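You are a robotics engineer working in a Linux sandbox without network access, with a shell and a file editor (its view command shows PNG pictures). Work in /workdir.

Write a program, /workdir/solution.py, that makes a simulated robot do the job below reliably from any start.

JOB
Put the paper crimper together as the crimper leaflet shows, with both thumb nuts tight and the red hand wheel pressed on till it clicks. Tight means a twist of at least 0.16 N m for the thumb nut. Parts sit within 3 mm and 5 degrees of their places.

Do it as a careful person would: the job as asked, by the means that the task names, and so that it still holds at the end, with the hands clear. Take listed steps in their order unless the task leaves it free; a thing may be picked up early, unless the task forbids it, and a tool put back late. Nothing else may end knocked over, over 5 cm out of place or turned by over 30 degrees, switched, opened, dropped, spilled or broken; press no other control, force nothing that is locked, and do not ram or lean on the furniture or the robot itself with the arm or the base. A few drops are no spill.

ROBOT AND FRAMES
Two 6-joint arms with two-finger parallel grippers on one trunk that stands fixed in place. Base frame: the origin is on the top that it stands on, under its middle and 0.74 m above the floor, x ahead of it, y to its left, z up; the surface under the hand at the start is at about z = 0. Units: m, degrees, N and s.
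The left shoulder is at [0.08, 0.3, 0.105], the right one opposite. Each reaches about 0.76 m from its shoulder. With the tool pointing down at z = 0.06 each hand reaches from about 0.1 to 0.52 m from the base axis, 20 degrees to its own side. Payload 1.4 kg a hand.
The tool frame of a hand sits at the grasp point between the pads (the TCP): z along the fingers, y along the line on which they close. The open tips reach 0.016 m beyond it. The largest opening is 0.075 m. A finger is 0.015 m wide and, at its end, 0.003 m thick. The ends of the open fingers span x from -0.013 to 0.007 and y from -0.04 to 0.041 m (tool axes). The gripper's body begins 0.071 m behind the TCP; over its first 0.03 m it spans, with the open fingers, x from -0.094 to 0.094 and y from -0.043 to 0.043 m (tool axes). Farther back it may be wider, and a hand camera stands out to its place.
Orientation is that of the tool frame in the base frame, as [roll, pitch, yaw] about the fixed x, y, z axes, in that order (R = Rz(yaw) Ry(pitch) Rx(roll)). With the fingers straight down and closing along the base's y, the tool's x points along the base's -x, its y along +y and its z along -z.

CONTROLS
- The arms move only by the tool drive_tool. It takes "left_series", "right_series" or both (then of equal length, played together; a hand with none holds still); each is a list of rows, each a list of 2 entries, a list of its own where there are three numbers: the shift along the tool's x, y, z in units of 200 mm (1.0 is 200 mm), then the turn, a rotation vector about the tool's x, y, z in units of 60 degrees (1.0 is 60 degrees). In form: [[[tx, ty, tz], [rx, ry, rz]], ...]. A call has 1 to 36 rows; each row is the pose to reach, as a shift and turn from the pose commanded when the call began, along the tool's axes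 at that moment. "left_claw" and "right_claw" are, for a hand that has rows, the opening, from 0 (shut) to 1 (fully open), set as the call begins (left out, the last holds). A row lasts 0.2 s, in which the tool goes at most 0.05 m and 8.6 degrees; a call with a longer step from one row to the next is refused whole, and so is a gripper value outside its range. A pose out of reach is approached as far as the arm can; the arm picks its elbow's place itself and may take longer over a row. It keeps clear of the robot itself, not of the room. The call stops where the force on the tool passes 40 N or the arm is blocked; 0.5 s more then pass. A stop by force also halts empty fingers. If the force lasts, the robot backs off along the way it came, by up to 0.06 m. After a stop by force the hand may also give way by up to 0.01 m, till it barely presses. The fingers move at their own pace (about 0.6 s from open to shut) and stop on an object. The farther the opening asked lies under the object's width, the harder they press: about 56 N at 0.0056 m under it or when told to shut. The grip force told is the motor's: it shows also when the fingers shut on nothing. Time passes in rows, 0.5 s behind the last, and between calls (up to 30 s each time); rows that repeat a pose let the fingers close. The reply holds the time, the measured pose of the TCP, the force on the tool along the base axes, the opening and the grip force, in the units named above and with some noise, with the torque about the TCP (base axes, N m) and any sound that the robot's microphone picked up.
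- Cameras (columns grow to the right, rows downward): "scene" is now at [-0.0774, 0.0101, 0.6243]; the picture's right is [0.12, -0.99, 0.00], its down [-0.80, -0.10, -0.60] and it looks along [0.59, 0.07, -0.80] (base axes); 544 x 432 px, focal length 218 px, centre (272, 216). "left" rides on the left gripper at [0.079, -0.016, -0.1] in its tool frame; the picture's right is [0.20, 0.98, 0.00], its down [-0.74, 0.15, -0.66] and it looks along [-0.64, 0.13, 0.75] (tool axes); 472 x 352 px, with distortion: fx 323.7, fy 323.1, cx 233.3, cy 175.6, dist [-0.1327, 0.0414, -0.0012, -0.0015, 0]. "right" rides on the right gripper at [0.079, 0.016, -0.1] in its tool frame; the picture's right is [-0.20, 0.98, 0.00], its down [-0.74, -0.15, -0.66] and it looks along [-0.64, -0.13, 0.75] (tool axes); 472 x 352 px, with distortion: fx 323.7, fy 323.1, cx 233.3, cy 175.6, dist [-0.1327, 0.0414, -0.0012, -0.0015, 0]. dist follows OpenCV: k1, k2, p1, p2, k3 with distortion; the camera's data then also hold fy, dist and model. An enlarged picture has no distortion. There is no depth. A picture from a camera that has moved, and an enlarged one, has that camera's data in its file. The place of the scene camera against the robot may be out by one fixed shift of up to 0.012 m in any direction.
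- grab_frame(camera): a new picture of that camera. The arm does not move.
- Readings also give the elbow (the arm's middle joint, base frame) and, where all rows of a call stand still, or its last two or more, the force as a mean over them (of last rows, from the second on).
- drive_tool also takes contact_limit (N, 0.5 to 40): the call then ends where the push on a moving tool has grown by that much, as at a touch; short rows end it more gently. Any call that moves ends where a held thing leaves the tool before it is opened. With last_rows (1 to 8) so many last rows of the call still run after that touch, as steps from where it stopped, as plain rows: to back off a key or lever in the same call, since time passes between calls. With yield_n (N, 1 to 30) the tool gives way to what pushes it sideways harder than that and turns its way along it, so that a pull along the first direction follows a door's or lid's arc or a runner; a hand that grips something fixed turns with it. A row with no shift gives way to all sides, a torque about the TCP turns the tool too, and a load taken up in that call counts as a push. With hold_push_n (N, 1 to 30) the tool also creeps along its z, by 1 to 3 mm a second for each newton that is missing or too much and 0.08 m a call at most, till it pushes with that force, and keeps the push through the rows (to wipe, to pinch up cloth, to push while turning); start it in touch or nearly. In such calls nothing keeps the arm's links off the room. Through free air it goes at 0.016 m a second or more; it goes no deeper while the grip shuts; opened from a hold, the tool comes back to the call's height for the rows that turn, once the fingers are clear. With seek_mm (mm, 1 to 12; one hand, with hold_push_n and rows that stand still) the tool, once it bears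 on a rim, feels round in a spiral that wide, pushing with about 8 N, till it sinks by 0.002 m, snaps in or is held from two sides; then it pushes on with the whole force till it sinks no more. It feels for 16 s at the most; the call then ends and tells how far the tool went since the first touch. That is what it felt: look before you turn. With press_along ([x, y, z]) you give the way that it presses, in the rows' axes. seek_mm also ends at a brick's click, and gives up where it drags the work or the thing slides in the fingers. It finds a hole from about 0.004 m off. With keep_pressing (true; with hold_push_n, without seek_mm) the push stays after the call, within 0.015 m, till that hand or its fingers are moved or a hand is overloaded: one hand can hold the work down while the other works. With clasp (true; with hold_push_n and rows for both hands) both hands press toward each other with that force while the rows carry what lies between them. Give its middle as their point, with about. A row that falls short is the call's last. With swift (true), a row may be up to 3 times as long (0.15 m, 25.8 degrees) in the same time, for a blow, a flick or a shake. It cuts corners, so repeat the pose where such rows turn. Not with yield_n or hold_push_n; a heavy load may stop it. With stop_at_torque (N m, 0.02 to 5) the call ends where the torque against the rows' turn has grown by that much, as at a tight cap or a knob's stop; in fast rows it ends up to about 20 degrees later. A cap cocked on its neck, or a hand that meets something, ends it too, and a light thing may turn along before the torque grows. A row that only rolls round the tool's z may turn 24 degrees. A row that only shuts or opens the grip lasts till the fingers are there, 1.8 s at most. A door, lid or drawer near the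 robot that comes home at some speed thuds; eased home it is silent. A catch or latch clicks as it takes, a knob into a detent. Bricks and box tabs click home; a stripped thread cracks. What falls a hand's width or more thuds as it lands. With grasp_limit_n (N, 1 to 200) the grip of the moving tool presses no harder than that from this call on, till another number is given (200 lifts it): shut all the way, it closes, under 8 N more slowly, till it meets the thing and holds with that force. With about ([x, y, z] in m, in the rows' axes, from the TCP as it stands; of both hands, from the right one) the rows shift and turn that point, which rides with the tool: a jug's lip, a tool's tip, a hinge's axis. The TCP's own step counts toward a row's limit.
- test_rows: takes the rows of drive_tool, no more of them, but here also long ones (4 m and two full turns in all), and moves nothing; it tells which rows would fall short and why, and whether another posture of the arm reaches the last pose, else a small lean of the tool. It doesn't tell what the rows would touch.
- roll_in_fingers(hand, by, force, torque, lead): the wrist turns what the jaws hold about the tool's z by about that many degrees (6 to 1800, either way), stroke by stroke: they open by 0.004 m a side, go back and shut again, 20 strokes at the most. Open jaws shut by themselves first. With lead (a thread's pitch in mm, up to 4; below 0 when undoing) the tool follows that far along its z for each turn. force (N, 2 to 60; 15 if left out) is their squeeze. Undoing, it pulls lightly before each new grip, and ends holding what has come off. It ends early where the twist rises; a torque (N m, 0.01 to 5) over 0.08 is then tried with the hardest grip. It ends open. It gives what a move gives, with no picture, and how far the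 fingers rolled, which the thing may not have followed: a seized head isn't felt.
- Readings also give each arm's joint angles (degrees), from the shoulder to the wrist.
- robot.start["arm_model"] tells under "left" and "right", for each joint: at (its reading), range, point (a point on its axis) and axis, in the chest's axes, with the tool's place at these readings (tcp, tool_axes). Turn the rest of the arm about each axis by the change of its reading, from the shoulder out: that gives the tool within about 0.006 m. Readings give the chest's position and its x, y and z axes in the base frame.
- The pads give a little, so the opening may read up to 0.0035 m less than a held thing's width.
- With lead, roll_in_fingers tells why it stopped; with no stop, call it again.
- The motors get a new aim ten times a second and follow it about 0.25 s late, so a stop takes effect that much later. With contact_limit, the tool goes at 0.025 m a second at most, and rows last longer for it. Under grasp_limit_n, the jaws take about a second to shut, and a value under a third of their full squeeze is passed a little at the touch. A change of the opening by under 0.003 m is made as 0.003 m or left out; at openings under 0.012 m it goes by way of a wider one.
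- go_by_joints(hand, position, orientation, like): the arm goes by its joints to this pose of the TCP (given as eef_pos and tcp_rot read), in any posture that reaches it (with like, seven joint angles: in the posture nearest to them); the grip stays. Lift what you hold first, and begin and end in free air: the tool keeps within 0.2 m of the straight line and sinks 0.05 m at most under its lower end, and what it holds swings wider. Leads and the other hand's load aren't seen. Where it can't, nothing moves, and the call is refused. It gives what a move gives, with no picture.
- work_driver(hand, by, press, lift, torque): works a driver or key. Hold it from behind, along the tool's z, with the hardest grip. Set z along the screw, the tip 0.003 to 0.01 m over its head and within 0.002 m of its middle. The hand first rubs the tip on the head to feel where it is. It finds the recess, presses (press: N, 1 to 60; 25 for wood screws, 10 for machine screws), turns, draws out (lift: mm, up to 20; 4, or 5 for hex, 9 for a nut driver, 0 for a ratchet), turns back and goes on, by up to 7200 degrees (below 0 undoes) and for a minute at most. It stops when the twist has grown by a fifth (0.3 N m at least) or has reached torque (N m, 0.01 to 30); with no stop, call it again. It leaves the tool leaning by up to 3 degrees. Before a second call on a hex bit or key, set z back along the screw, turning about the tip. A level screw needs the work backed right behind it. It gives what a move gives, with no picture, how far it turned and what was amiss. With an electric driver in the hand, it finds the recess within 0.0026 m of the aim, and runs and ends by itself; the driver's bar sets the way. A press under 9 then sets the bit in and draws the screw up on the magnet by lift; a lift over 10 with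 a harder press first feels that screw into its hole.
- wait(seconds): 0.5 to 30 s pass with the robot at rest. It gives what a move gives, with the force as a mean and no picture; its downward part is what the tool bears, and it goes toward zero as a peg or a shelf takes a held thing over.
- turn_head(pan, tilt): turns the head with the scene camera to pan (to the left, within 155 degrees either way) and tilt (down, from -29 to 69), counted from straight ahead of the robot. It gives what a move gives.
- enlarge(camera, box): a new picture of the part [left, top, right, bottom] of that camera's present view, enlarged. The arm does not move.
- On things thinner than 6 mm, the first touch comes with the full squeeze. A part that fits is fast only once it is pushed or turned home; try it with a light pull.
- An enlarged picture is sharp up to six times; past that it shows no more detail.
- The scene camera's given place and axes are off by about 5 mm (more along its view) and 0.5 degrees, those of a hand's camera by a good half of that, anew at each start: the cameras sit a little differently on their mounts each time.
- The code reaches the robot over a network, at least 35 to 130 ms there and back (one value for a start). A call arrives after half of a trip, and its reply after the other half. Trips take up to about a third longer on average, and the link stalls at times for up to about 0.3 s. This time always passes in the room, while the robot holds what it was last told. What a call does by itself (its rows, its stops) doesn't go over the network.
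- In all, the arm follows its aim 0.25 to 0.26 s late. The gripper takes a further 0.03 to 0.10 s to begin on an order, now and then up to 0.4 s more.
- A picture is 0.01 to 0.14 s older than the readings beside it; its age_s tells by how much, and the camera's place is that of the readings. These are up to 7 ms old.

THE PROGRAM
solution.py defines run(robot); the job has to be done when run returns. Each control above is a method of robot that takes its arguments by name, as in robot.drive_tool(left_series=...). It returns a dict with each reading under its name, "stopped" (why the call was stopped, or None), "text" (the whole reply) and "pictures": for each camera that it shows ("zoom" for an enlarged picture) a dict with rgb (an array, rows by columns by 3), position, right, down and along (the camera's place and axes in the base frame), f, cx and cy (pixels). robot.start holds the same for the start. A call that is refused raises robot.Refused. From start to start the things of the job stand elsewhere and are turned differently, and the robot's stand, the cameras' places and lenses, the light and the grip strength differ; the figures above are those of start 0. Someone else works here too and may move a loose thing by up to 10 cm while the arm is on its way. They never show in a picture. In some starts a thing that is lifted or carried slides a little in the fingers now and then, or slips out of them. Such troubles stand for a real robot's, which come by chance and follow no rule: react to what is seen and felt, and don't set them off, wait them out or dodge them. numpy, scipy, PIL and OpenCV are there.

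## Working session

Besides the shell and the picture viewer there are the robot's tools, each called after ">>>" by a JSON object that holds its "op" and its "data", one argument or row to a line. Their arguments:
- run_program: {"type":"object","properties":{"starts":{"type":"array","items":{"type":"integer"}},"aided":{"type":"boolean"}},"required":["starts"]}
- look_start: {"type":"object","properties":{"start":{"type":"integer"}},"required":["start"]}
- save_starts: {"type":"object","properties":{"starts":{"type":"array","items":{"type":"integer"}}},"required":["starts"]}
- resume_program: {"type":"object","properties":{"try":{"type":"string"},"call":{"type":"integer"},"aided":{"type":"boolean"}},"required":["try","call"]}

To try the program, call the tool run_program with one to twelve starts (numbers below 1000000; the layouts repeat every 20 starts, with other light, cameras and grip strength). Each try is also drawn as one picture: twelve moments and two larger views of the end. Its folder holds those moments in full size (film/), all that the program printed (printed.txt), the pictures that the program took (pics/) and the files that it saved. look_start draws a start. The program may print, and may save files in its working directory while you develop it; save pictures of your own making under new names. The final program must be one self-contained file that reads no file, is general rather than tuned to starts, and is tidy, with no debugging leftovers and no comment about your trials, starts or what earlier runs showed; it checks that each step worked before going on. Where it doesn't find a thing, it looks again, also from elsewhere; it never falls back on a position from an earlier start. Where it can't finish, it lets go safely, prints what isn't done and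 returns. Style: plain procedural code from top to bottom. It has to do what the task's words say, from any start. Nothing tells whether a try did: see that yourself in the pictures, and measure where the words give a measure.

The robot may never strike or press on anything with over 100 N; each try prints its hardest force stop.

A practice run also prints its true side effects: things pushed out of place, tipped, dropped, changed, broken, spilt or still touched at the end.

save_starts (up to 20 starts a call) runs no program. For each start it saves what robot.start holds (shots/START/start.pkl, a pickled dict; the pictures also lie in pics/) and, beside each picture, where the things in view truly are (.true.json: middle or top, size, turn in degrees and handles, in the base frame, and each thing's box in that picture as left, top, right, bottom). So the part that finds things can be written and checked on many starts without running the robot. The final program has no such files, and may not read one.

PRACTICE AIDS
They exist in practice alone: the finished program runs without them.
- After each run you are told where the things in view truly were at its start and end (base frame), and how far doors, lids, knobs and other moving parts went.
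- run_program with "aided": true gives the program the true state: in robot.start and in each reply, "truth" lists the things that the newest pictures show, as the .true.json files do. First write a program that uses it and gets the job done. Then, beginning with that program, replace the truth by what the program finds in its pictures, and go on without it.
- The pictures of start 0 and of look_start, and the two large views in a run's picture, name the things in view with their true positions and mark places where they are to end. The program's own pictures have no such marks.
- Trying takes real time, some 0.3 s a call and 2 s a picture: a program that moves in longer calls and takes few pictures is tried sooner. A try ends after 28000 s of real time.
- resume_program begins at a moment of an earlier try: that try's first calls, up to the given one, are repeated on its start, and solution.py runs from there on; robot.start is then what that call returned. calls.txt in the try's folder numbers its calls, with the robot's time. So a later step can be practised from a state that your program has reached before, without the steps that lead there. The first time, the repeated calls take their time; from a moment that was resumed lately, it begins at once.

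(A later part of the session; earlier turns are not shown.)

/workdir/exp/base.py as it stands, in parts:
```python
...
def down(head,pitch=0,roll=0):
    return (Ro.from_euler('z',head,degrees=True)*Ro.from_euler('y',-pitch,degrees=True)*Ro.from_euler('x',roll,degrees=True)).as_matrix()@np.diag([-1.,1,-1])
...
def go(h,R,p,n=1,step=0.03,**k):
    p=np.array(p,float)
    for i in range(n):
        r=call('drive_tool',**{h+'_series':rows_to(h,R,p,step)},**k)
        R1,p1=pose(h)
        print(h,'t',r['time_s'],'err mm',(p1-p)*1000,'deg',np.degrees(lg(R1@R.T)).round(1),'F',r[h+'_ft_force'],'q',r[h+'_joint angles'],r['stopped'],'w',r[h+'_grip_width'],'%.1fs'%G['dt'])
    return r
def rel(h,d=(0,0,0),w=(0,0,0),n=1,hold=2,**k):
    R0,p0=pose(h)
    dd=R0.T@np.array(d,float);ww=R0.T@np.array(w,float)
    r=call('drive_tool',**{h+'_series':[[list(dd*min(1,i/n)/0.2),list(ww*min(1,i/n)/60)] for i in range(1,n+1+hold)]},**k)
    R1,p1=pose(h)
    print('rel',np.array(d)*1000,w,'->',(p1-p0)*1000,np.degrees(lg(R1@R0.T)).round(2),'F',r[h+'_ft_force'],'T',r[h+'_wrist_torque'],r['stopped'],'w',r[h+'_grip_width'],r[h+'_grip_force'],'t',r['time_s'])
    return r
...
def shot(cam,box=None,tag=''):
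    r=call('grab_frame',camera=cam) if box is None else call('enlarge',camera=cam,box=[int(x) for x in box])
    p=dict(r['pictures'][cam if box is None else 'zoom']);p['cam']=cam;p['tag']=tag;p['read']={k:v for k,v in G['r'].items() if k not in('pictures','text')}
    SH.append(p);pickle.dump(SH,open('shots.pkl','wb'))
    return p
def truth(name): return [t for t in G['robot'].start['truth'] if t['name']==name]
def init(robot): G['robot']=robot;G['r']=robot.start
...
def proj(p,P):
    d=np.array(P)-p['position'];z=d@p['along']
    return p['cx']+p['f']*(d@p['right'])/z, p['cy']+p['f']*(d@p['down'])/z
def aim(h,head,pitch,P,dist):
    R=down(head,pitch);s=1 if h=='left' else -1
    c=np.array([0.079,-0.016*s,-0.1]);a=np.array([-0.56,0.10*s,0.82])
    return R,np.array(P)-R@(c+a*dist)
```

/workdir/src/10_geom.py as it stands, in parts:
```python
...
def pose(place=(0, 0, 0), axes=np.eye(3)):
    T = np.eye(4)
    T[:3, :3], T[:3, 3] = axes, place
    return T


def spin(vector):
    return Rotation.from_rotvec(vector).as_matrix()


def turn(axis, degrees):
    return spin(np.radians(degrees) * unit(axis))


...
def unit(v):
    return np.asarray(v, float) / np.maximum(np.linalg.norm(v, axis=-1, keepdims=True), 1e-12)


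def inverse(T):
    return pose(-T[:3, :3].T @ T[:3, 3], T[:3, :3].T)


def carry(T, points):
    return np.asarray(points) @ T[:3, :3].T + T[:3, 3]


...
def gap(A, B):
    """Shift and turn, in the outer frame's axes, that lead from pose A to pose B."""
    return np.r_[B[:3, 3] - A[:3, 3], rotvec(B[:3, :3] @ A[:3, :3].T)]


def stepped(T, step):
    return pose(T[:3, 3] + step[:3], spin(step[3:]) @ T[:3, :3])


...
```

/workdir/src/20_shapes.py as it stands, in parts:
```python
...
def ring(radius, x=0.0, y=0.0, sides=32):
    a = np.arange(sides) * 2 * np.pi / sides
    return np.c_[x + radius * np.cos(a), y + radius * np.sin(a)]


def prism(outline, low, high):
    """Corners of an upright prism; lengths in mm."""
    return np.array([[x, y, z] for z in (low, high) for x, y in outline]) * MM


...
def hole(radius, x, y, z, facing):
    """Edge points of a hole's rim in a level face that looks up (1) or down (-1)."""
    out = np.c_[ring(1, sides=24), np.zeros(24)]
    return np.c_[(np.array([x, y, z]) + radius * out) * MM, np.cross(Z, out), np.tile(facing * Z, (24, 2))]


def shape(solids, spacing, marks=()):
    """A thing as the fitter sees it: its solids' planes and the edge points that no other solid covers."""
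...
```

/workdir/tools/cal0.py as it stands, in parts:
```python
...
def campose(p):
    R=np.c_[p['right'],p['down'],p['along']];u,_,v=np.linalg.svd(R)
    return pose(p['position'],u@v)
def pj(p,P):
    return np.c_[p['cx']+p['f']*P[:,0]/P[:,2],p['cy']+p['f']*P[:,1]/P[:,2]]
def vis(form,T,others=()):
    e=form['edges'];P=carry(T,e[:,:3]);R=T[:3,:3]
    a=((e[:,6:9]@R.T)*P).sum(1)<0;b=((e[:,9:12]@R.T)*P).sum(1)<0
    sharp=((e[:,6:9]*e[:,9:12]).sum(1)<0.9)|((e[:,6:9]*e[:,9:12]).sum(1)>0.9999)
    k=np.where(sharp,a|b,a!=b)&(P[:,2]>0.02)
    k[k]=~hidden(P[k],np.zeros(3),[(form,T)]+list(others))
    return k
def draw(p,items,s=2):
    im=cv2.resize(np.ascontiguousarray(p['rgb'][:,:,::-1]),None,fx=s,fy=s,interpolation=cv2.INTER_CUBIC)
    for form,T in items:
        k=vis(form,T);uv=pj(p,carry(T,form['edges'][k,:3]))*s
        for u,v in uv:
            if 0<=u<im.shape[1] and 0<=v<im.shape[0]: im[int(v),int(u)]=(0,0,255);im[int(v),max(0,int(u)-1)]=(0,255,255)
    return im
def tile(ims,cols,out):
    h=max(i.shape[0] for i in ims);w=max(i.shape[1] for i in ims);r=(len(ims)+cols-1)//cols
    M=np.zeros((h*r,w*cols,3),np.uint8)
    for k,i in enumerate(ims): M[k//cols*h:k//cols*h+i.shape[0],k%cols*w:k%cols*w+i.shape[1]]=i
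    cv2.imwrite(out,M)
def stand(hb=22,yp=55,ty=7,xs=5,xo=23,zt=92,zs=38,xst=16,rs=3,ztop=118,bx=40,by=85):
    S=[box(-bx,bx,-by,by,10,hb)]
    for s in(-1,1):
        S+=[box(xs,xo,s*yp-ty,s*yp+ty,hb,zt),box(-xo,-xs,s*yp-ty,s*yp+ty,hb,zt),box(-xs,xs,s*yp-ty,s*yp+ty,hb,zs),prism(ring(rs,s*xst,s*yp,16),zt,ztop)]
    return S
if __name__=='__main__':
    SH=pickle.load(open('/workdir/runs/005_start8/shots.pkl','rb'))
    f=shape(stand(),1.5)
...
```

View /workdir/view/a.png

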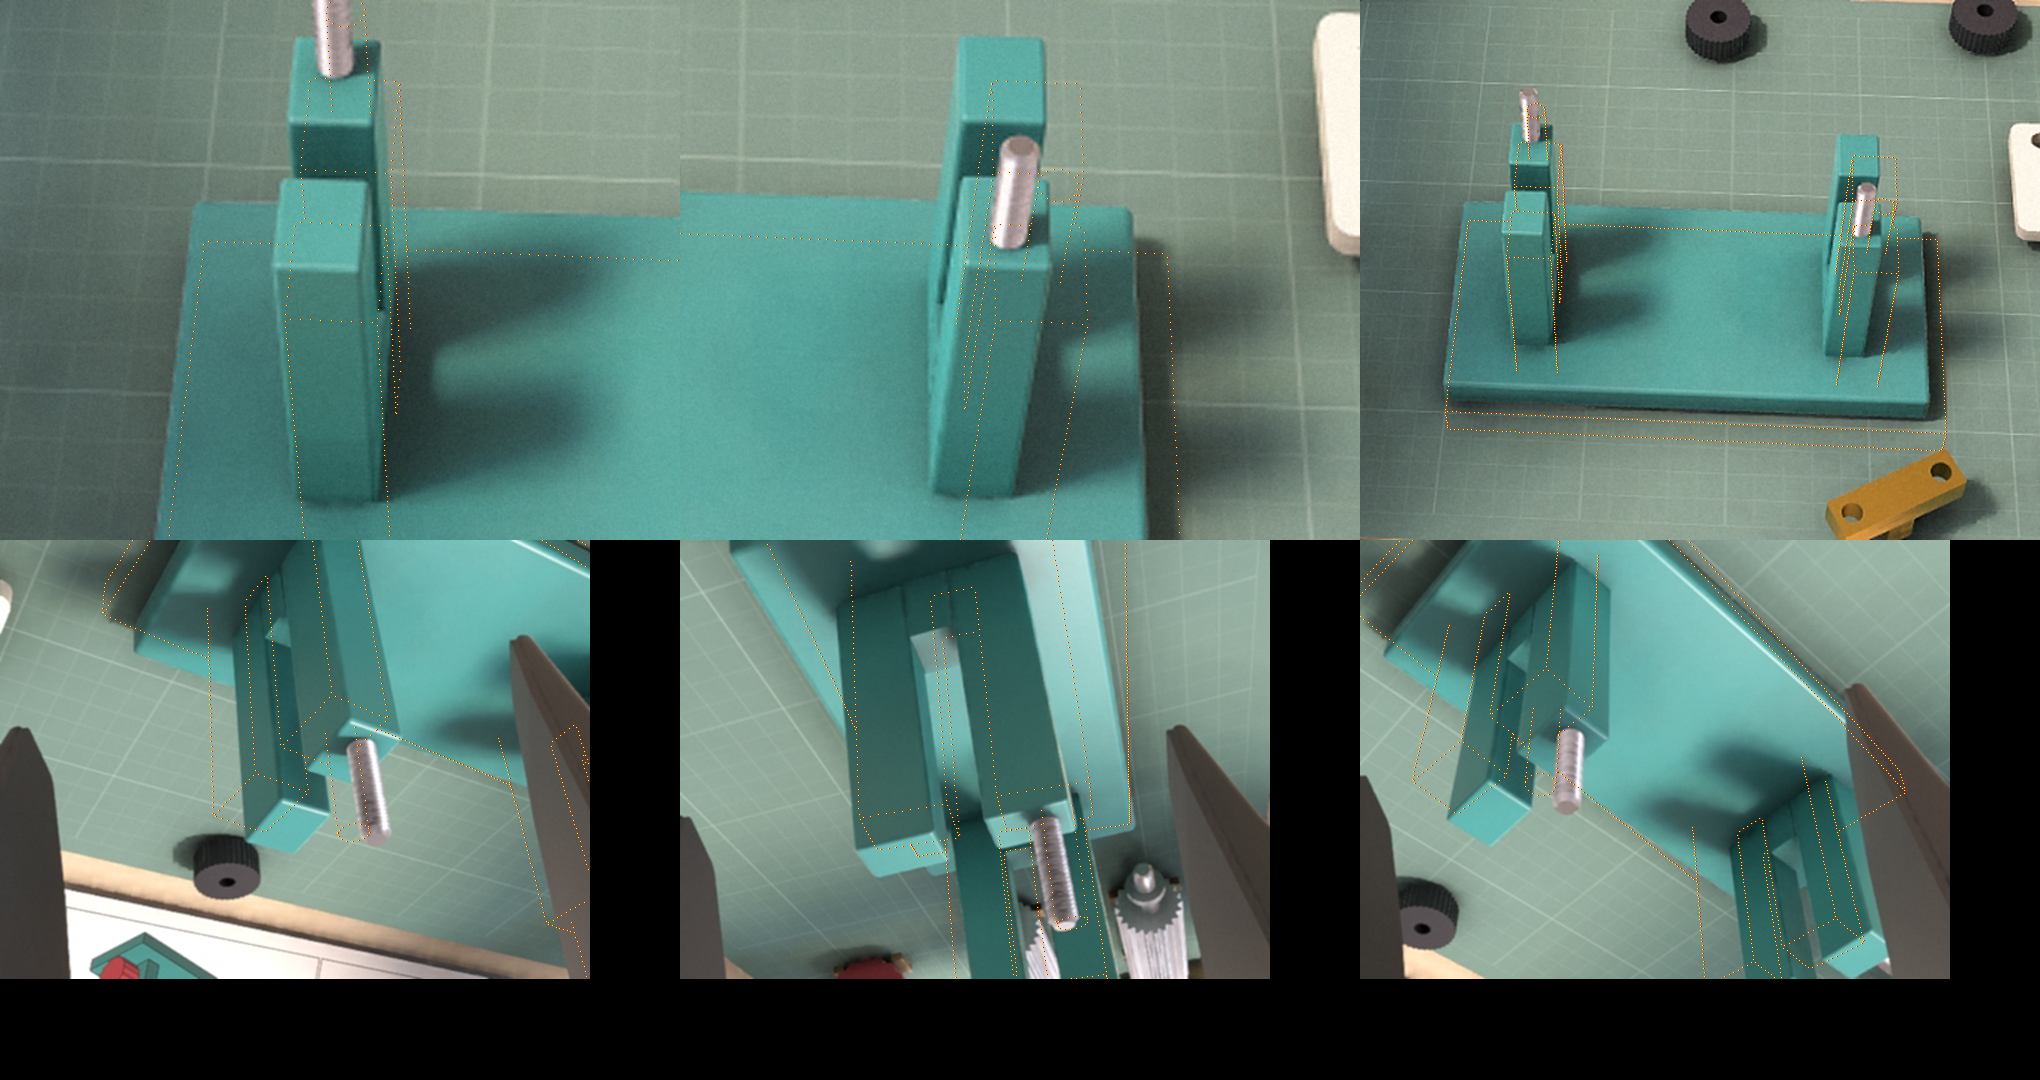

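```bash
cd /workdir; cat > tools/cal1.py <<'E'
exec(open('/workdir/tools/cal0.py').read().split("if __name__")[0])
from scipy.optimize import least_squares
def prep(p):
    if 'img' not in p: p['img']=cv2.GaussianBlur(p['rgb'].astype(np.float32),(0,0),0.8)
    return p['img']
W=np.array([[.577,.577,.577],[1.4,-1.4,0],[.8,.8,-1.6]],np.float32)
def samples(p,form,T,others=(),margin=3):
    k=vis(form,T,others);idx=np.nonzero(k)[0];e=form['edges'][idx]
    P=carry(T,e[:,:3]);uv=pj(p,P);t=unit(pj(p,P+1e-4*e[:,3:6]@T[:3,:3].T)-uv)
    h,w=p['rgb'].shape[:2]
    ok=(uv>margin).all(1)&(uv[:,0]<w-margin)&(uv[:,1]<h-margin)
    if 'mask' in p: ok[ok]&=~p['mask'][uv[ok,1].astype(int),uv[ok,0].astype(int)]
    return idx[ok],uv[ok],np.c_[-t[ok,1],t[ok,0]]
def measure(p,uv,n,R,sig):
    s=np.arange(-R-1,R+1.01,0.5);img=prep(p);t=np.c_[n[:,1],-n[:,0]]
    pr=0
    for a in(-1.5,0,1.5):
        m=(uv[:,None]+a*t[:,None]+s[None,:,None]*n[:,None]-0.5).astype(np.float32)
        pr=pr+cv2.remap(img,m[...,0],m[...,1],cv2.INTER_CUBIC,borderMode=cv2.BORDER_REPLICATE)/3
    g=np.linalg.norm((pr[:,2:]-pr[:,:-2])@W.T,axis=2);s=s[1:-1]
    rel=g/(pr[:,1:-1].mean(2)+25)
    pk=(g[:,1:-1]>=g[:,:-2])&(g[:,1:-1]>g[:,2:])
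    sc=pk*np.minimum(rel[:,1:-1]/0.15,1)*np.exp(-0.5*(s[1:-1]/sig)**2)
    j=sc.argmax(1)+1;i=np.arange(len(j))
    a,b,c=g[i,j-1],g[i,j],g[i,j+1]
    off=s[j]+0.5*np.clip(0.5*(a-c)/np.minimum(a-2*b+c,-1e-6),-1,1)
    return off,np.minimum(rel[i,j]/0.15,1)*(sc.max(1)>0)
def coarse(p,form,T,R=50,others=()):
    img=prep(p);f=img@W.T
    gx=cv2.Sobel(f,-1,1,0)/8;gy=cv2.Sobel(f,-1,0,1)/8;br=img.mean(2)+25
    maps=[]
    for b in range(12):
        a=b*np.pi/12
        al=np.linalg.norm(gx*np.cos(a)+gy*np.sin(a),axis=2);ac=np.linalg.norm(-gx*np.sin(a)+gy*np.cos(a),axis=2)
        m=np.clip((al-2*ac)/br/0.08,0,1).astype(np.float32)
        maps.append(np.pad(cv2.GaussianBlur(cv2.dilate(m,np.ones((3,3))),(0,0),1.5),R+60))
    best=(-1,None);c=carry(T,form['corners'].mean(0))
    for roll in(-4,-2,0,2,4):
      for sc in(0.96,1,1.04):
        T2=pose(c*sc,turn(c,roll))@pose(-c)@T
        _,uv,n=samples(p,form,T2,others,-40)
        b=np.round(np.arctan2(n[:,1],n[:,0])/np.pi*12).astype(int)%12
        S=np.zeros((2*R+1,2*R+1),np.float32)
        for (u,v),k in list(zip(uv.astype(int)+60,b))[::2]: S+=maps[k][v:v+2*R+1,u:u+2*R+1]
        S/=len(b)
        if S.max()>best[0]:
            dv,du=np.array(np.unravel_index(S.argmax(),S.shape))-R
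            m=uv.mean(0);a=unit(np.r_[(m-[p['cx'],p['cy']])/p['f'],1]);bb=unit(np.r_[(m+[du,dv]-[p['cx'],p['cy']])/p['f'],1])
            best=(S.max(),pose(axes=spin(np.cross(a,bb)))@T2)
    return best[1]
def bundle(build,par,free,views,sched,prior=(0.01,0.1),verbose=True):
    """views: list of dict(p,T,g): T thing->camera; same g share one correction"""
    par=dict(par);gs=sorted({v['g'] for v in views})
    for R,sig in sched:
        form=build(par);D={}
        for k in free:
            f2=build({**par,k:par[k]+1e-3})
            if f2['edges'].shape!=form['edges'].shape or np.abs(f2['edges'][:,:3]-form['edges'][:,:3]).max()>1e-4:
                from scipy.spatial import cKDTree
                key=lambda e:np.c_[e[:,:3],0.003*(e[:,6:9]+e[:,9:12])]
                f2={'edges':f2['edges'][cKDTree(key(f2['edges'])).query(key(form['edges']))[1]]}
            d=(f2['edges'][:,:3]-form['edges'][:,:3]);t=form['edges'][:,3:6];d-=t*(d*t).sum(1)[:,None]
            d/=1e-3;d[np.linalg.norm(d,axis=1)>0.003]=0;D[k]=d
        A=[];b=[];w=[]
        for v in views:
            p,T=v['p'],v['T'];idx,uv,n=samples(p,form,T,v.get('others',()))
            off,st=measure(p,uv,n,R,sig)
            P=carry(T,form['edges'][idx,:3]);g=p['f']*np.c_[n/P[:,2:],-(n*P[:,:2]).sum(1)/P[:,2]**2]
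            J=np.zeros((len(idx),len(free)+6*len(gs)));o=len(free)+6*gs.index(v['g'])
            J[:,o:o+3]=g;J[:,o+3:o+6]=np.cross(P-T[:3,3],g)
            for i,k in enumerate(free): J[:,i]=(g*(D[k][idx]@T[:3,:3].T)).sum(1)
            A.append(J);b.append(off);w.append(st)
        A=np.vstack(A);b=np.concatenate(b);w=np.concatenate(w);x=np.zeros(A.shape[1])
        L=np.r_[np.full(len(free),1/0.5),np.tile([1/prior[0]]*3+[1/prior[1]]*3,len(gs))]
        for it in range(8):
            ww=w/(1+((b-A@x)/(sig/2))**2)**2
            H=A.T@(A*ww[:,None])+np.diag(L**2);x=np.linalg.solve(H,A.T@(ww*b))
        for i,k in enumerate(free): par[k]+=x[i]
        for v in views:
            o=len(free)+6*gs.index(v['g']);v['T']=stepped(v['T'],x[o:o+6])
    if verbose: print({k:round(float(par[k]),2) for k in free},'rms',np.sqrt((ww*(b-A@x)**2).sum()/ww.sum()).round(2),'inl',(ww.sum()/len(ww)).round(2))
    return par
def darkmask(p,th=95):
    im=prep(p);m=((im.max(2)<th)&(im[...,0]>=im[...,1]*0.95)).astype(np.uint8)
    m=cv2.morphologyEx(m,cv2.MORPH_OPEN,np.ones((7,7)));p['mask']=cv2.dilate(m,np.ones((9,9)))>0
SCHED=[(14,8)]*4+[(8,4)]*4+[(4,2)]*6
if __name__=='__main__':
    SH=pickle.load(open('/workdir/runs/005_start8/shots.pkl','rb'))
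    par=dict(hb=20,yp=53,ty=7,xs=5,xo=23,zt=95,zs=41,xst=16,rs=3,ztop=118,bx=40,by=85)
    build=lambda q:shape(stand(**q),1.5)
    V=[]
    for i in [0,1,2,11,13,15,17,35]:
        p=SH[i];darkmask(p);T=inverse(campose(p))@pose((0.305,0,0))
        V.append(dict(p=p,T=coarse(p,build(par),T,70),g=0 if i<3 else i))
    V[0]['T']=V[1]['T']=V[2]['T']
    par=bundle(build,par,['hb','yp','ty','xs','xo','zt','zs','xst','rs'],V,SCHED)
    par=bundle(build,par,['hb','yp','ty','xs','xo','zt','zs','xst','rs','ztop','bx'],V,SCHED[6:])
    for v in V:
        print(gap(campose(v['p']),pose((0.305,0,0))@inverse(v['T']))*np.r_[[1000]*3,[57.3]*3])
    tile([draw(v['p'],[(build(par),v['T'])],1.25) for v in V[2:]],3,'/workdir/view/a.png')
E
time python3 tools/cal1.py
```

```text
Traceback (most recent call last):
  File "/workdir/tools/cal1.py", line 94, in <module>
    V.append(dict(p=p,T=coarse(p,build(par),T,70),g=0 if i<3 else i))
                        ~~~~~~^^^^^^^^^^^^^^^^^^^
  File "/workdir/tools/cal1.py", line 41, in coarse
    _,uv,n=samples(p,form,T2,others,-40)
           ~~~~~~~^^^^^^^^^^^^^^^^^^^^^^
  File "/workdir/tools/cal1.py", line 12, in samples
    if 'mask' in p: ok[ok]&=~p['mask'][uv[ok,1].astype(int),uv[ok,0].astype(int)]
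                             ~~~~~~~~~^^^^^^^^^^^^^^^^^^^^^^^^^^^^^^^^^^^^^^^^^^^
IndexError: index 432 is out of bounds for axis 0 with size 432

real	0m1.209s
user	0m1.142s
sys	0m0.192s
```

View /workdir/view/a.png

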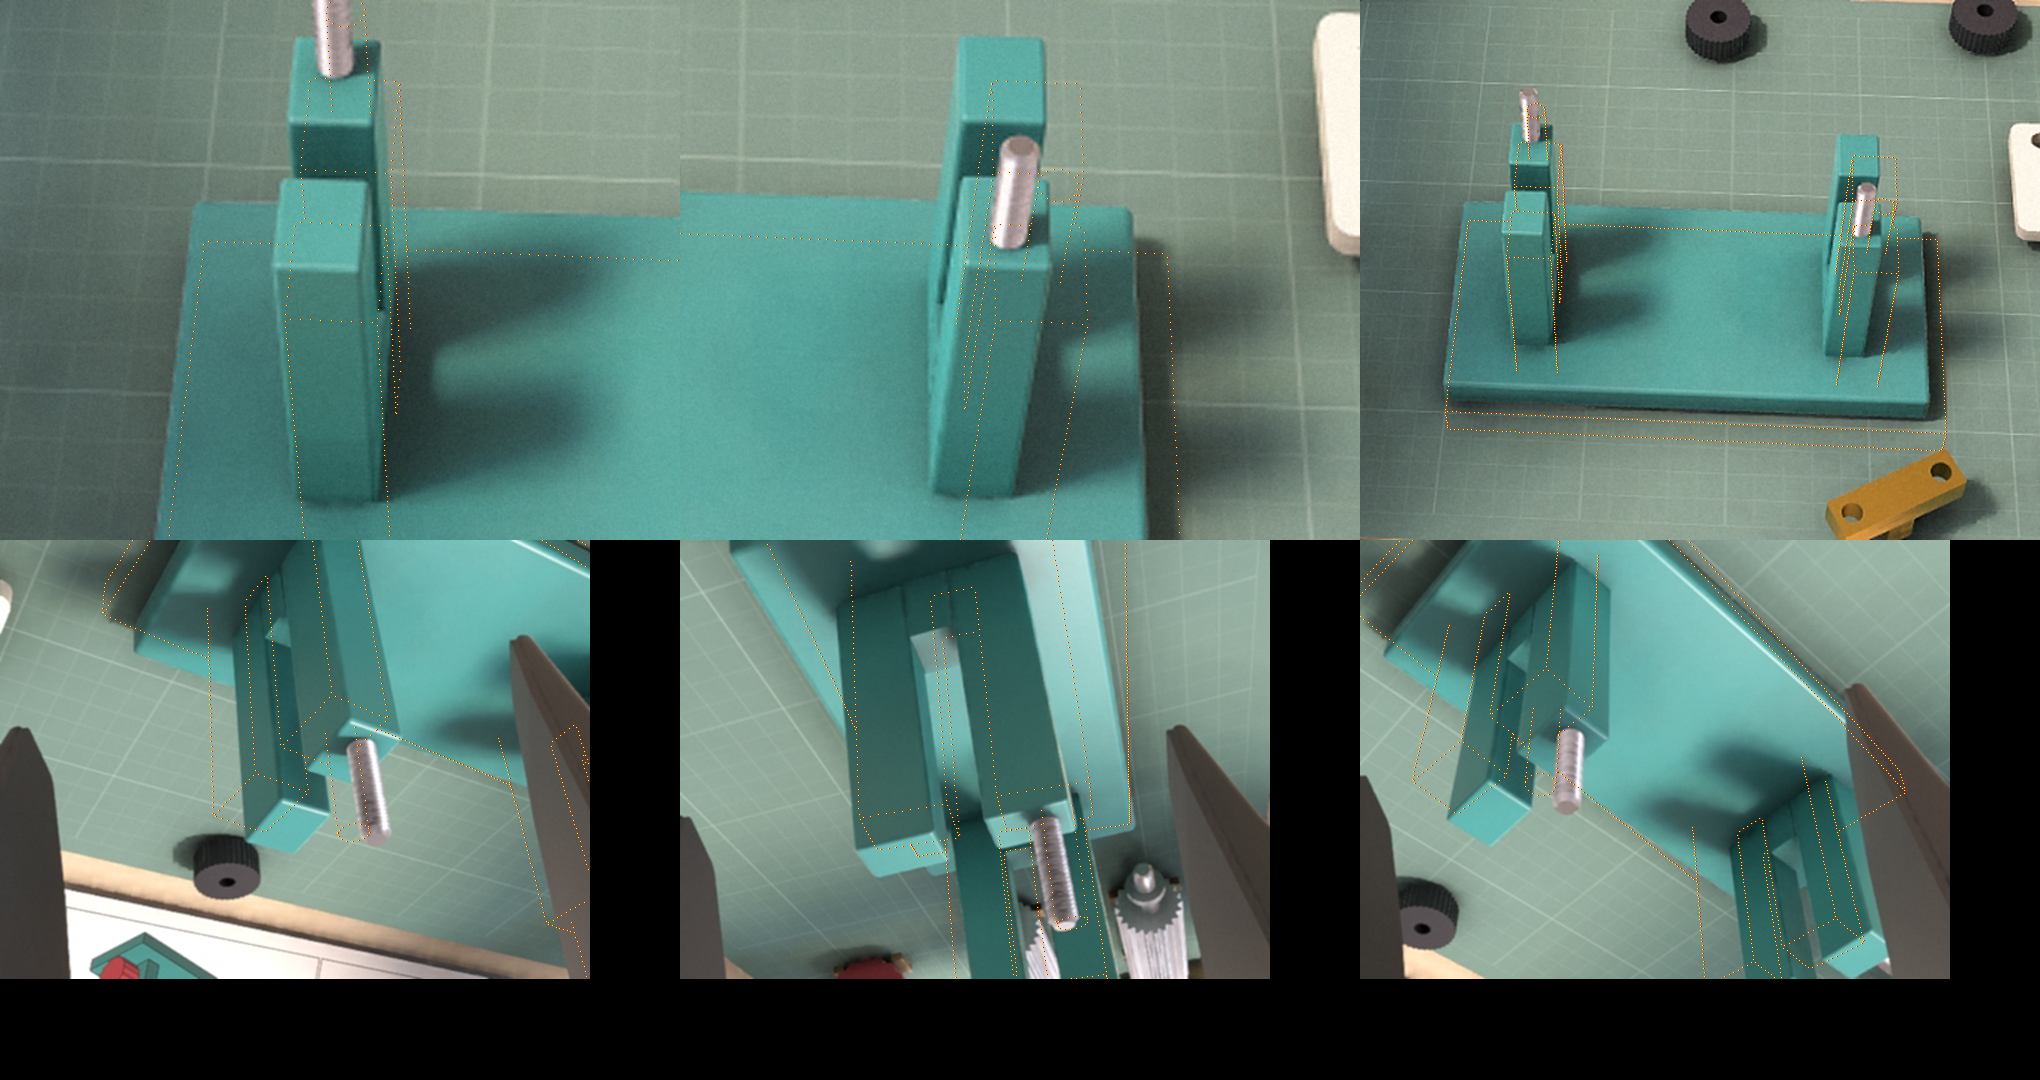

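```bash
cd /workdir; sed -i "s/if 'mask' in p: ok/if 'mask' in p and margin>0: ok/" tools/cal1.py; time python3 tools/cal1.py
```

```text
{'hb': 21.57, 'yp': 55.03, 'ty': 6.88, 'xs': 5.46, 'xo': 22.84, 'zt': 92.87, 'zs': 39.67, 'xst': 17.88, 'rs': 2.64} rms 0.42 inl 0.54
{'hb': 22.09, 'yp': 55.02, 'ty': 6.89, 'xs': 5.51, 'xo': 22.82, 'zt': 92.98, 'zs': 39.71, 'xst': 17.37, 'rs': 3.04, 'ztop': 116.55, 'bx': 39.8} rms 0.39 inl 0.58
[-12.103  -3.368  14.312   0.123   0.456  -0.294]
[-12.103  -3.368  14.312   0.123   0.456  -0.294]
[-12.103  -3.368  14.312   0.123   0.456  -0.294]
[-10.126   0.151   6.53   -0.218   1.653  -4.397]
[  0.959 -16.093  -4.164   2.309   2.708   0.339]
[ 1.12   5.463  5.012 -0.1    1.531 -4.505]
[-7.934  3.513  5.941 -1.472  1.097 -5.133]
[-4.927  2.809 -0.727  1.07  -0.444  0.323]
real	0m19.179s
user	0m21.303s
sys	0m0.384s
```

View /workdir/view/a.png

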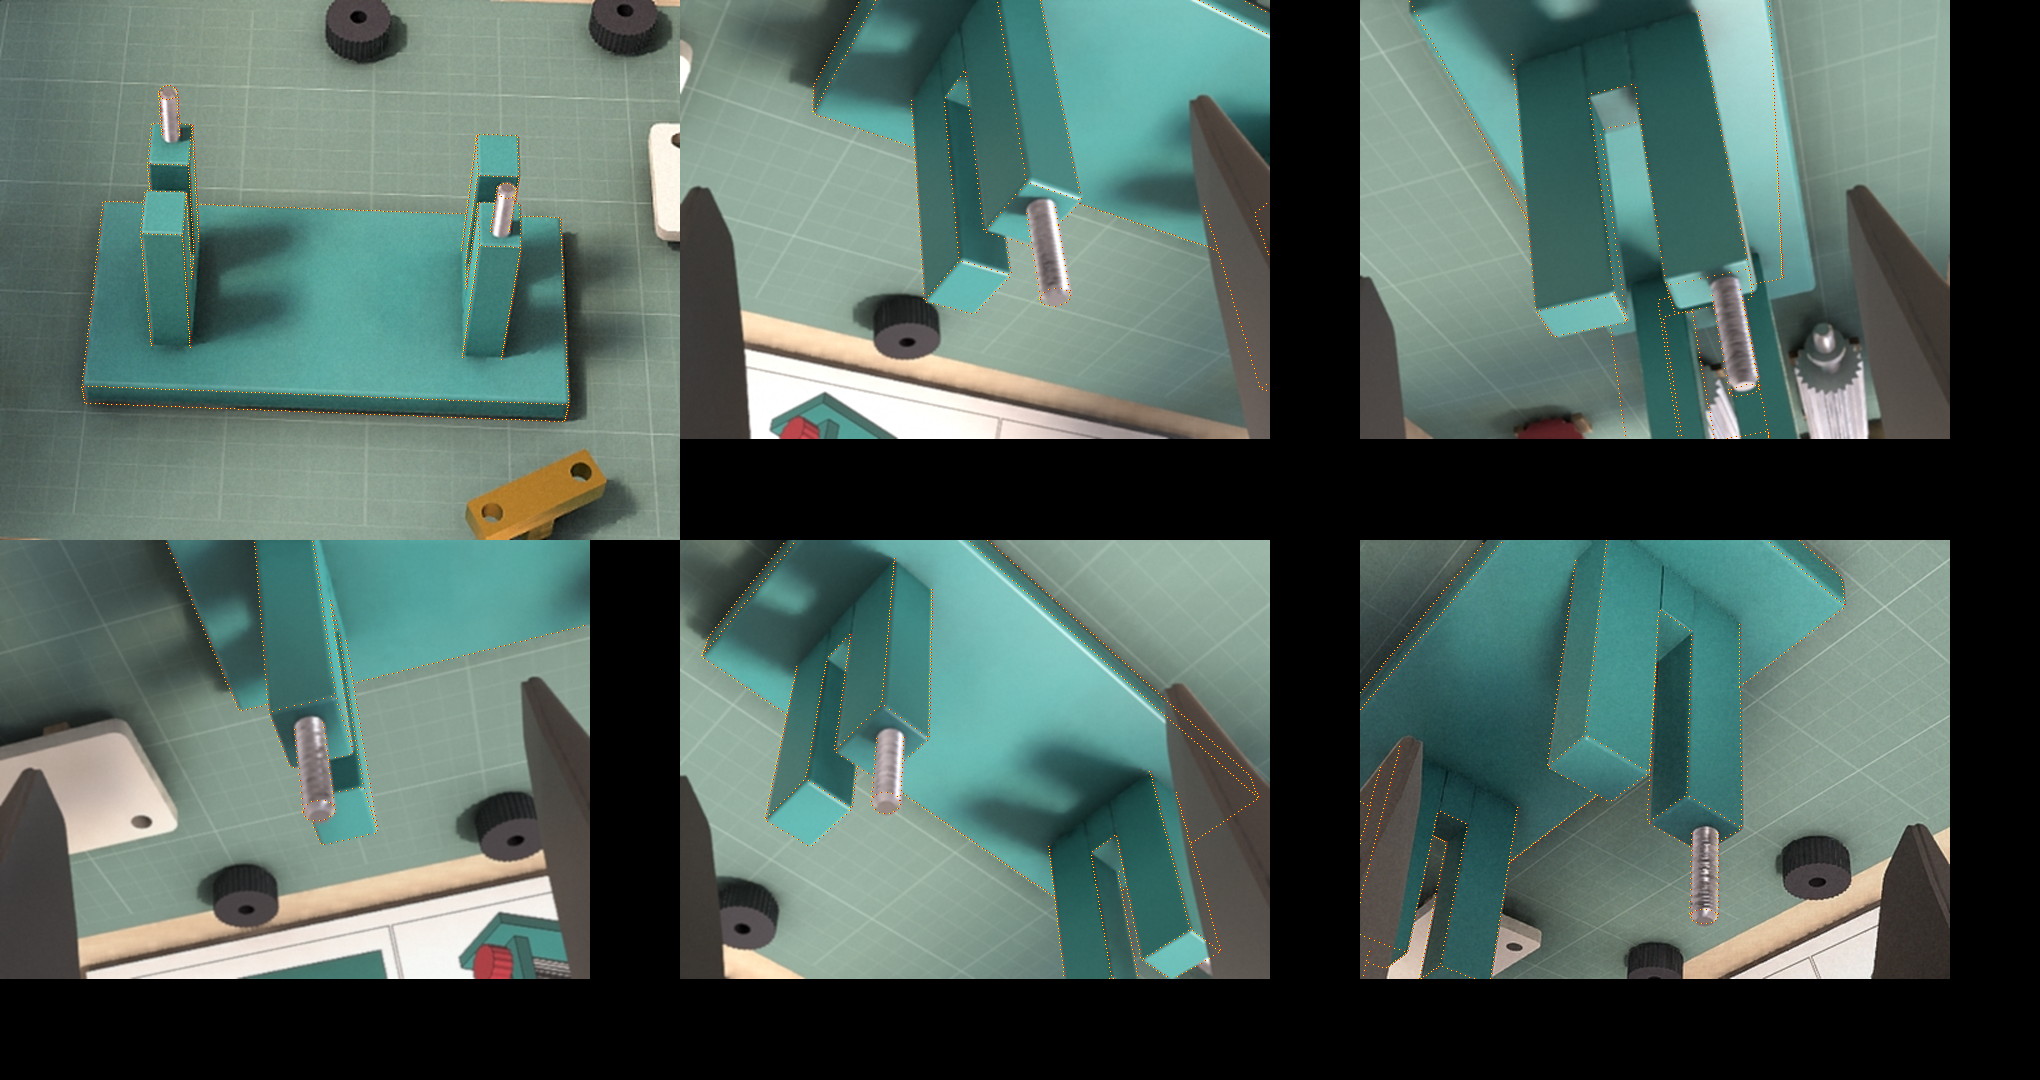

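```bash
cd /workdir; cat > tools/cal2.py <<'E'
exec(open('/workdir/tools/cal1.py').read().split("if __name__")[0])
SH=pickle.load(open('/workdir/runs/005_start8/shots.pkl','rb'))
for p in SH:
    if p['cam']!='scene': darkmask(p,70)
ims=[]
def fit(build,par,free,T0,ids,R=70,show=None,sched=SCHED):
    V=[]
    for i in ids:
        p=SH[i];T=inverse(campose(p))@T0
        V.append(dict(p=p,T=coarse(p,build(par),T,R),g=i))
    bundle(build,par,[],V,SCHED[4:8],verbose=False)
    par=bundle(build,par,free,V,sched)
    for v,i in zip(V,ids):
        if show is None or i in show: ims.append(draw(v['p'],[(build(par),v['T'])],1))
    return par,V
def block(q):
    return shape([box(-23,23,-q['w'],q['w'],-q['t'],0),box(-q['tx'],q['tx'],-q['ty'],q['ty'],-25,-q['t'])],1,[hole(q['r'],s*q['h'],0,0,1) for s in(-1,1)])
fit(block,dict(w=7,t=10,tx=4.5,ty=6,r=3.8,h=17),['w','t','tx','ty','r','h'],pose((0.227,-0.156,0.035),turn(Z,73)),[8,19,21])
def nut(q): return shape([prism(ring(q['R'],sides=48),-q['t'],0)],3,[hole(q['r'],0,0,0,1)])
SH[23].pop('mask')
fit(nut,dict(R=12.7,t=14,r=3.2),['t','r'],pose((0.446,-0.114,0.024)),[23])
def plate(q):
    o=[(sx*(q['a']-q['c'])+q['c']*np.cos(a)*sx,sy*(66-q['c'])+q['c']*np.sin(a)*sy) for sx in(-1,1) for sy in(-1,1) for a in np.linspace(0,np.pi/2,5)]
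    return shape([prism(o,-q['t'],0)],2,[hole(q['r'],s*q['hx'],s*q['hy'],0,1) for s in(-1,1)])
fit(plate,dict(a=25,c=4,t=6,r=3.8,hx=17,hy=55),['a','c','t','r','hx','hy'],pose((0.363,-0.186,0.026)),[7,25])
def wheel(q): return shape([prism(ring(q['R'],sides=48),-q['t'],0)],3,[hole(q['r'],0,0,0,1)])
fit(wheel,dict(R=19,t=20,r=4),['t','r'],pose((0.404,0.196,0.03),turn(X,-90)),[6,27])
def drv(q):
    return shape([prism(ring(q['R']),-q['L'],q['L']),prism(ring(q['r'],sides=24),-q['e'],-q['L']),prism(ring(q['r'],sides=24),q['L'],q['c0']),prism(ring(q['rc'],sides=24),q['c0'],q['c1']),prism(ring(q['rd'],sides=24),q['c1'],142-q['e'])],2)
fit(drv,dict(R=13.2,L=46,r=5,e=60,c0=63,c1=67,rc=8,rd=4),['L','r','e','c0','c1','rc','rd'],pose((0.265,0.2,0.024),turn(X,90)),[3,4,5,29,31,33],show=[5,29,31,33],R=50)
tile(ims,4,'/workdir/view/a.png')
E
time python3 tools/cal2.py
```

```text
Traceback (most recent call last):
  File "/workdir/tools/cal2.py", line 1, in <module>
    exec(open('/workdir/tools/cal1.py').read().split("if __name__")[0])
    ~~~~^^^^^^^^^^^^^^^^^^^^^^^^^^^^^^^^^^^^^^^^^^^^^^^^^^^^^^^^^^^^^^^
  File "<string>", line 1
    exec(open('/workdir/tools/cal0.py').read().split("
                                                     ^
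SyntaxError: unterminated string literal (detected at line 1)

real	0m0.050s
user	0m0.049s
sys	0m0.000s
```

```bash
cd /workdir; sed -i '1s/.*/from cal0 import */' tools/cal1.py; sed -i '1s/.*/from cal1 import */' tools/cal2.py;  time python3 tools/cal2.py
```

```text
{'w': 7.01, 't': 10.34, 'tx': 4.87, 'ty': 6.23, 'r': 3.5, 'h': 16.98} rms 0.24 inl 0.85
{'t': 11.05, 'r': 3.2} rms 0.29 inl 0.76
{'a': 25.15, 'c': 4.15, 't': 6.03, 'r': 3.53, 'hx': 17.04, 'hy': 54.94} rms 0.13 inl 0.94
{'t': 18.98, 'r': 3.99} rms 0.4 inl 0.54
{'L': 46.85, 'r': 4.5, 'e': 59.95, 'c0': 63.38, 'c1': 67.6, 'rc': 7.75, 'rd': 3.49} rms 0.42 inl 0.58
real	0m14.583s
user	0m15.822s
sys	0m0.613s
```

View /workdir/view/a.png

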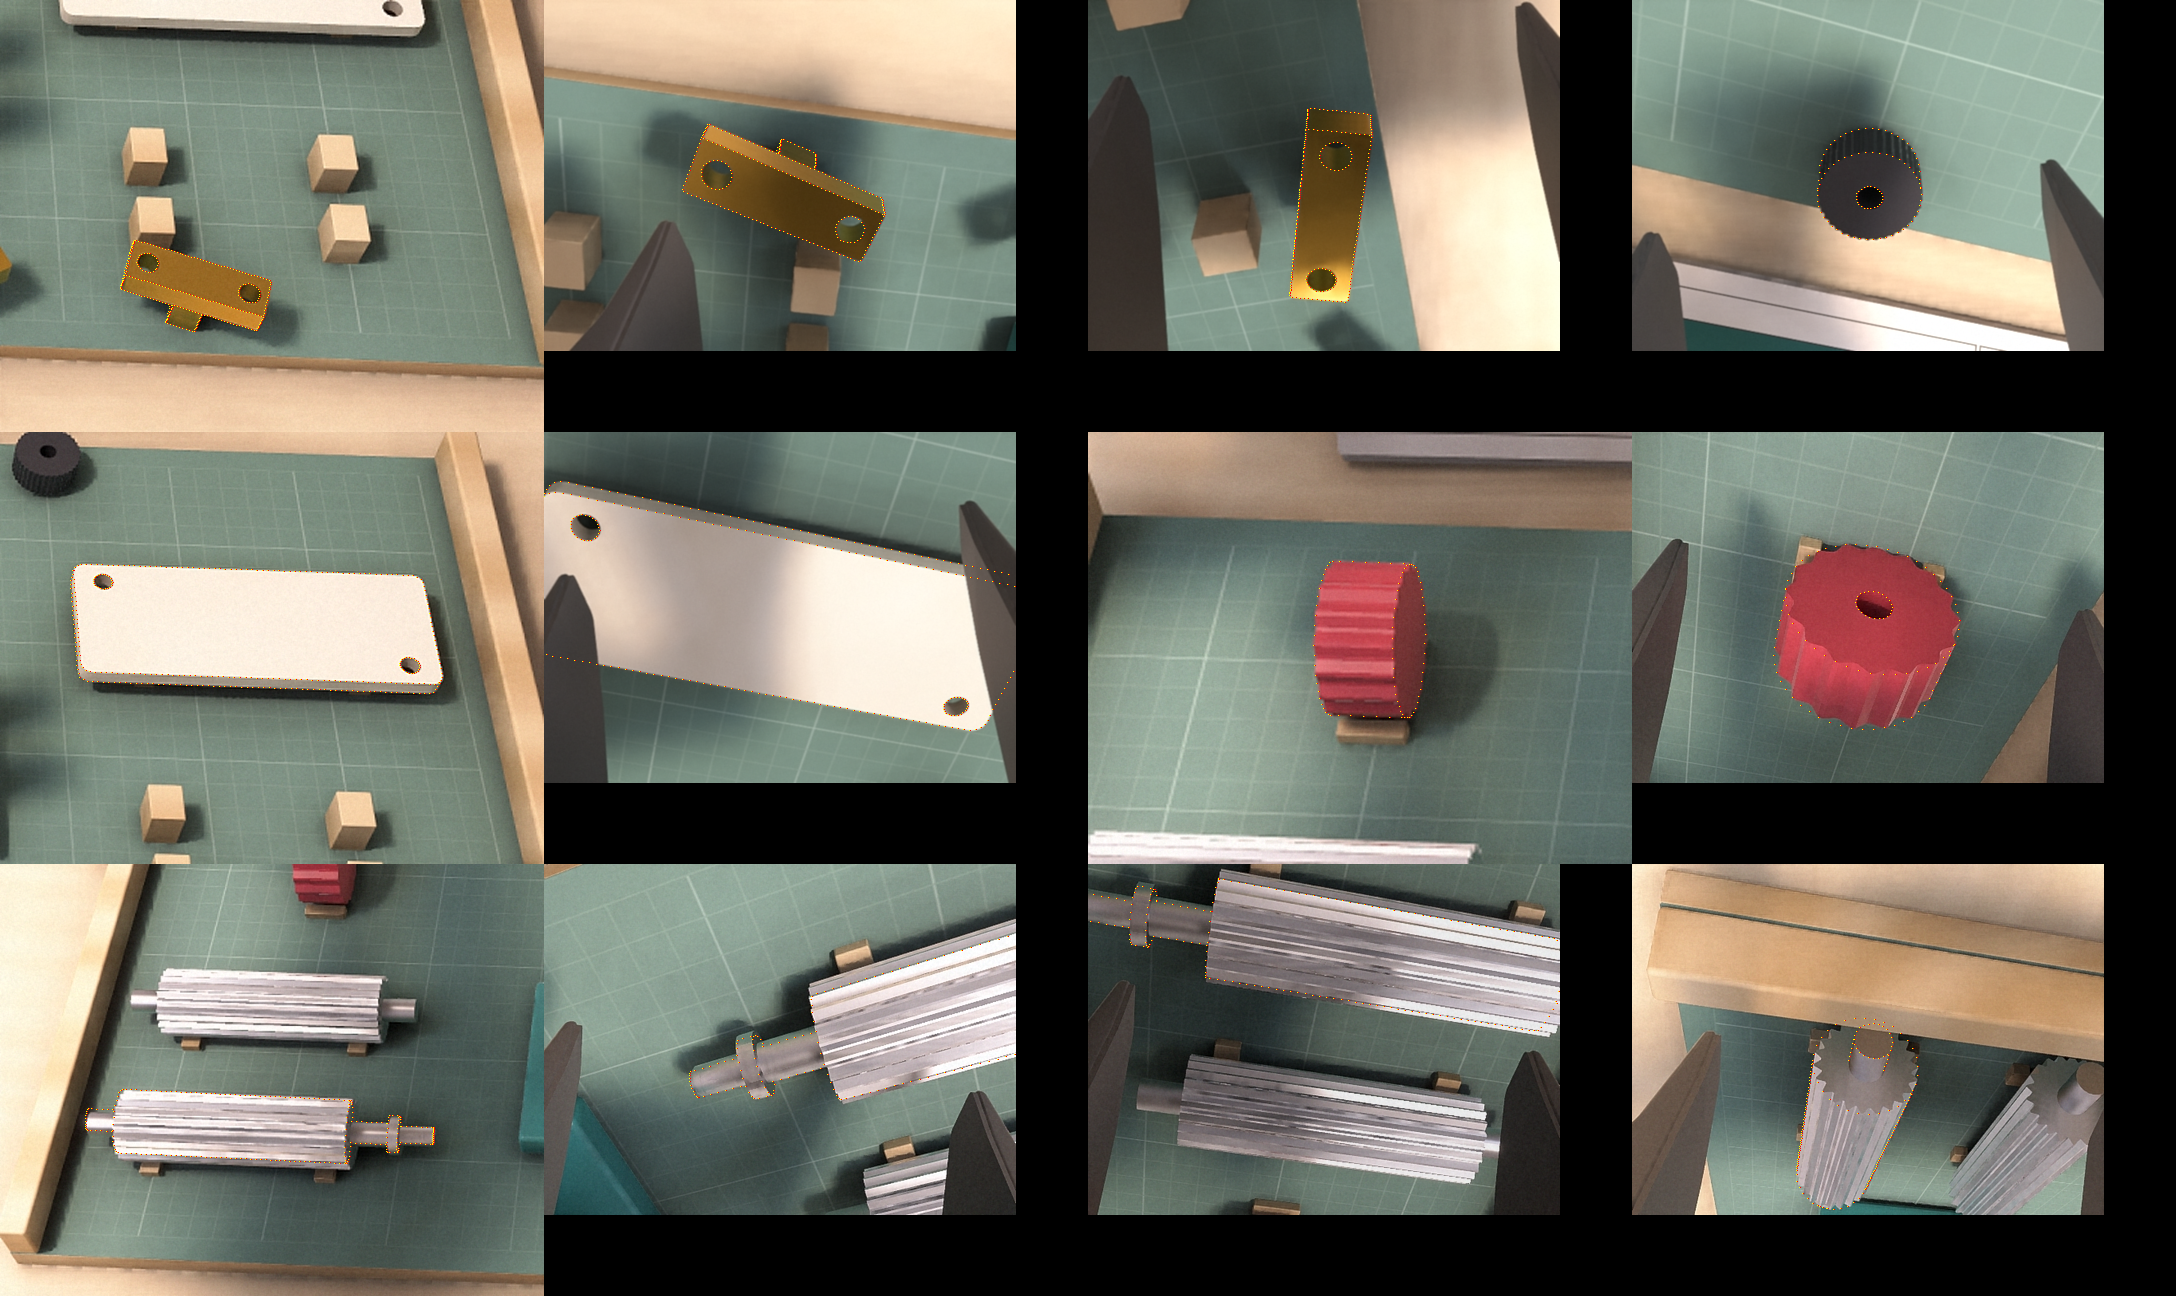

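```bash
cd /workdir
cat > exp/e3.py <<'E'
def run(robot):
    init(robot)
    sc=robot.start['pictures']['scene']
    S=np.array(truth('crimper stand')[0]['centre'])*[1,1,0]
    for P,w in [((0.03,0,0.01),230),((0,0,0.05),90),((0.03,0.19,0.01),100),((0.03,-0.19,0.01),100)]:
        u,v=proj(sc,S+P);shot('scene',[u-w/2,v-w*0.4,u+w/2,v+w*0.4],'scene')
    for h,s in(('right',-1),('left',1)):
        go(h,down(25*s,-10),[0.3,0.36*s,0.1],1)
        for c in(1,0.66,0.35,0.19,0):
            rel(h,**{h+'_claw':c});shot(h,[0,0,472,352],'fing')
            if c in (1,0.19): shot(h,[90,60,390,284],'fingz')
        rel(h,**{h+'_claw':1})
        go(h,down(0,10),[0.33,0.3*s,0.16],1)
        for head,pitch,P,d in [(45,15,(0,0.055,0.08),0.22),(90,20,(0,0.04,0.08),0.22),(110,10,(0,0.03,0.07),0.24),(0,15,(0,0.04,0.08),0.22),(-30,5,(0,0.05,0.06),0.25),(20,25,(0,0,0.06),0.22),(70,30,(0,-0.03,0.07),0.21),(60,5,(0,0.03,0.05),0.26),(60,35,(0,0.02,0.05),0.3),(90,30,(0,0.05,0.05),0.2),(45,15,(0,0.055,0.08),0.22)]:
            R,p=aim(h,-s*head,pitch,S+np.array(P)*[1,s,1],d)
            go(h,R,p,1);shot(h,[0,0,472,352],'stand')
        go(h,down(0,10),[0.33,0.3*s,0.16],1)
    if abs(S[1])<0.01:
        for head,pit in((0,0),(90,0),(0,60)):
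            go('right',down(head,pit),[0.25,-0.13,0.14],2)
            u,v=proj(sc,pose('right')[1]+[0,0,0.04]);shot('scene',[u-55,v-44,u+55,v+44],'grip')
E
cat exp/base.py exp/e3.py | sed "s/^        print(h,'t'/        if r['stopped']: print(h,'t'/; s/^    print('rel'/    if 0: print('rel'/" > solution.py
```

```text
(no output)
```

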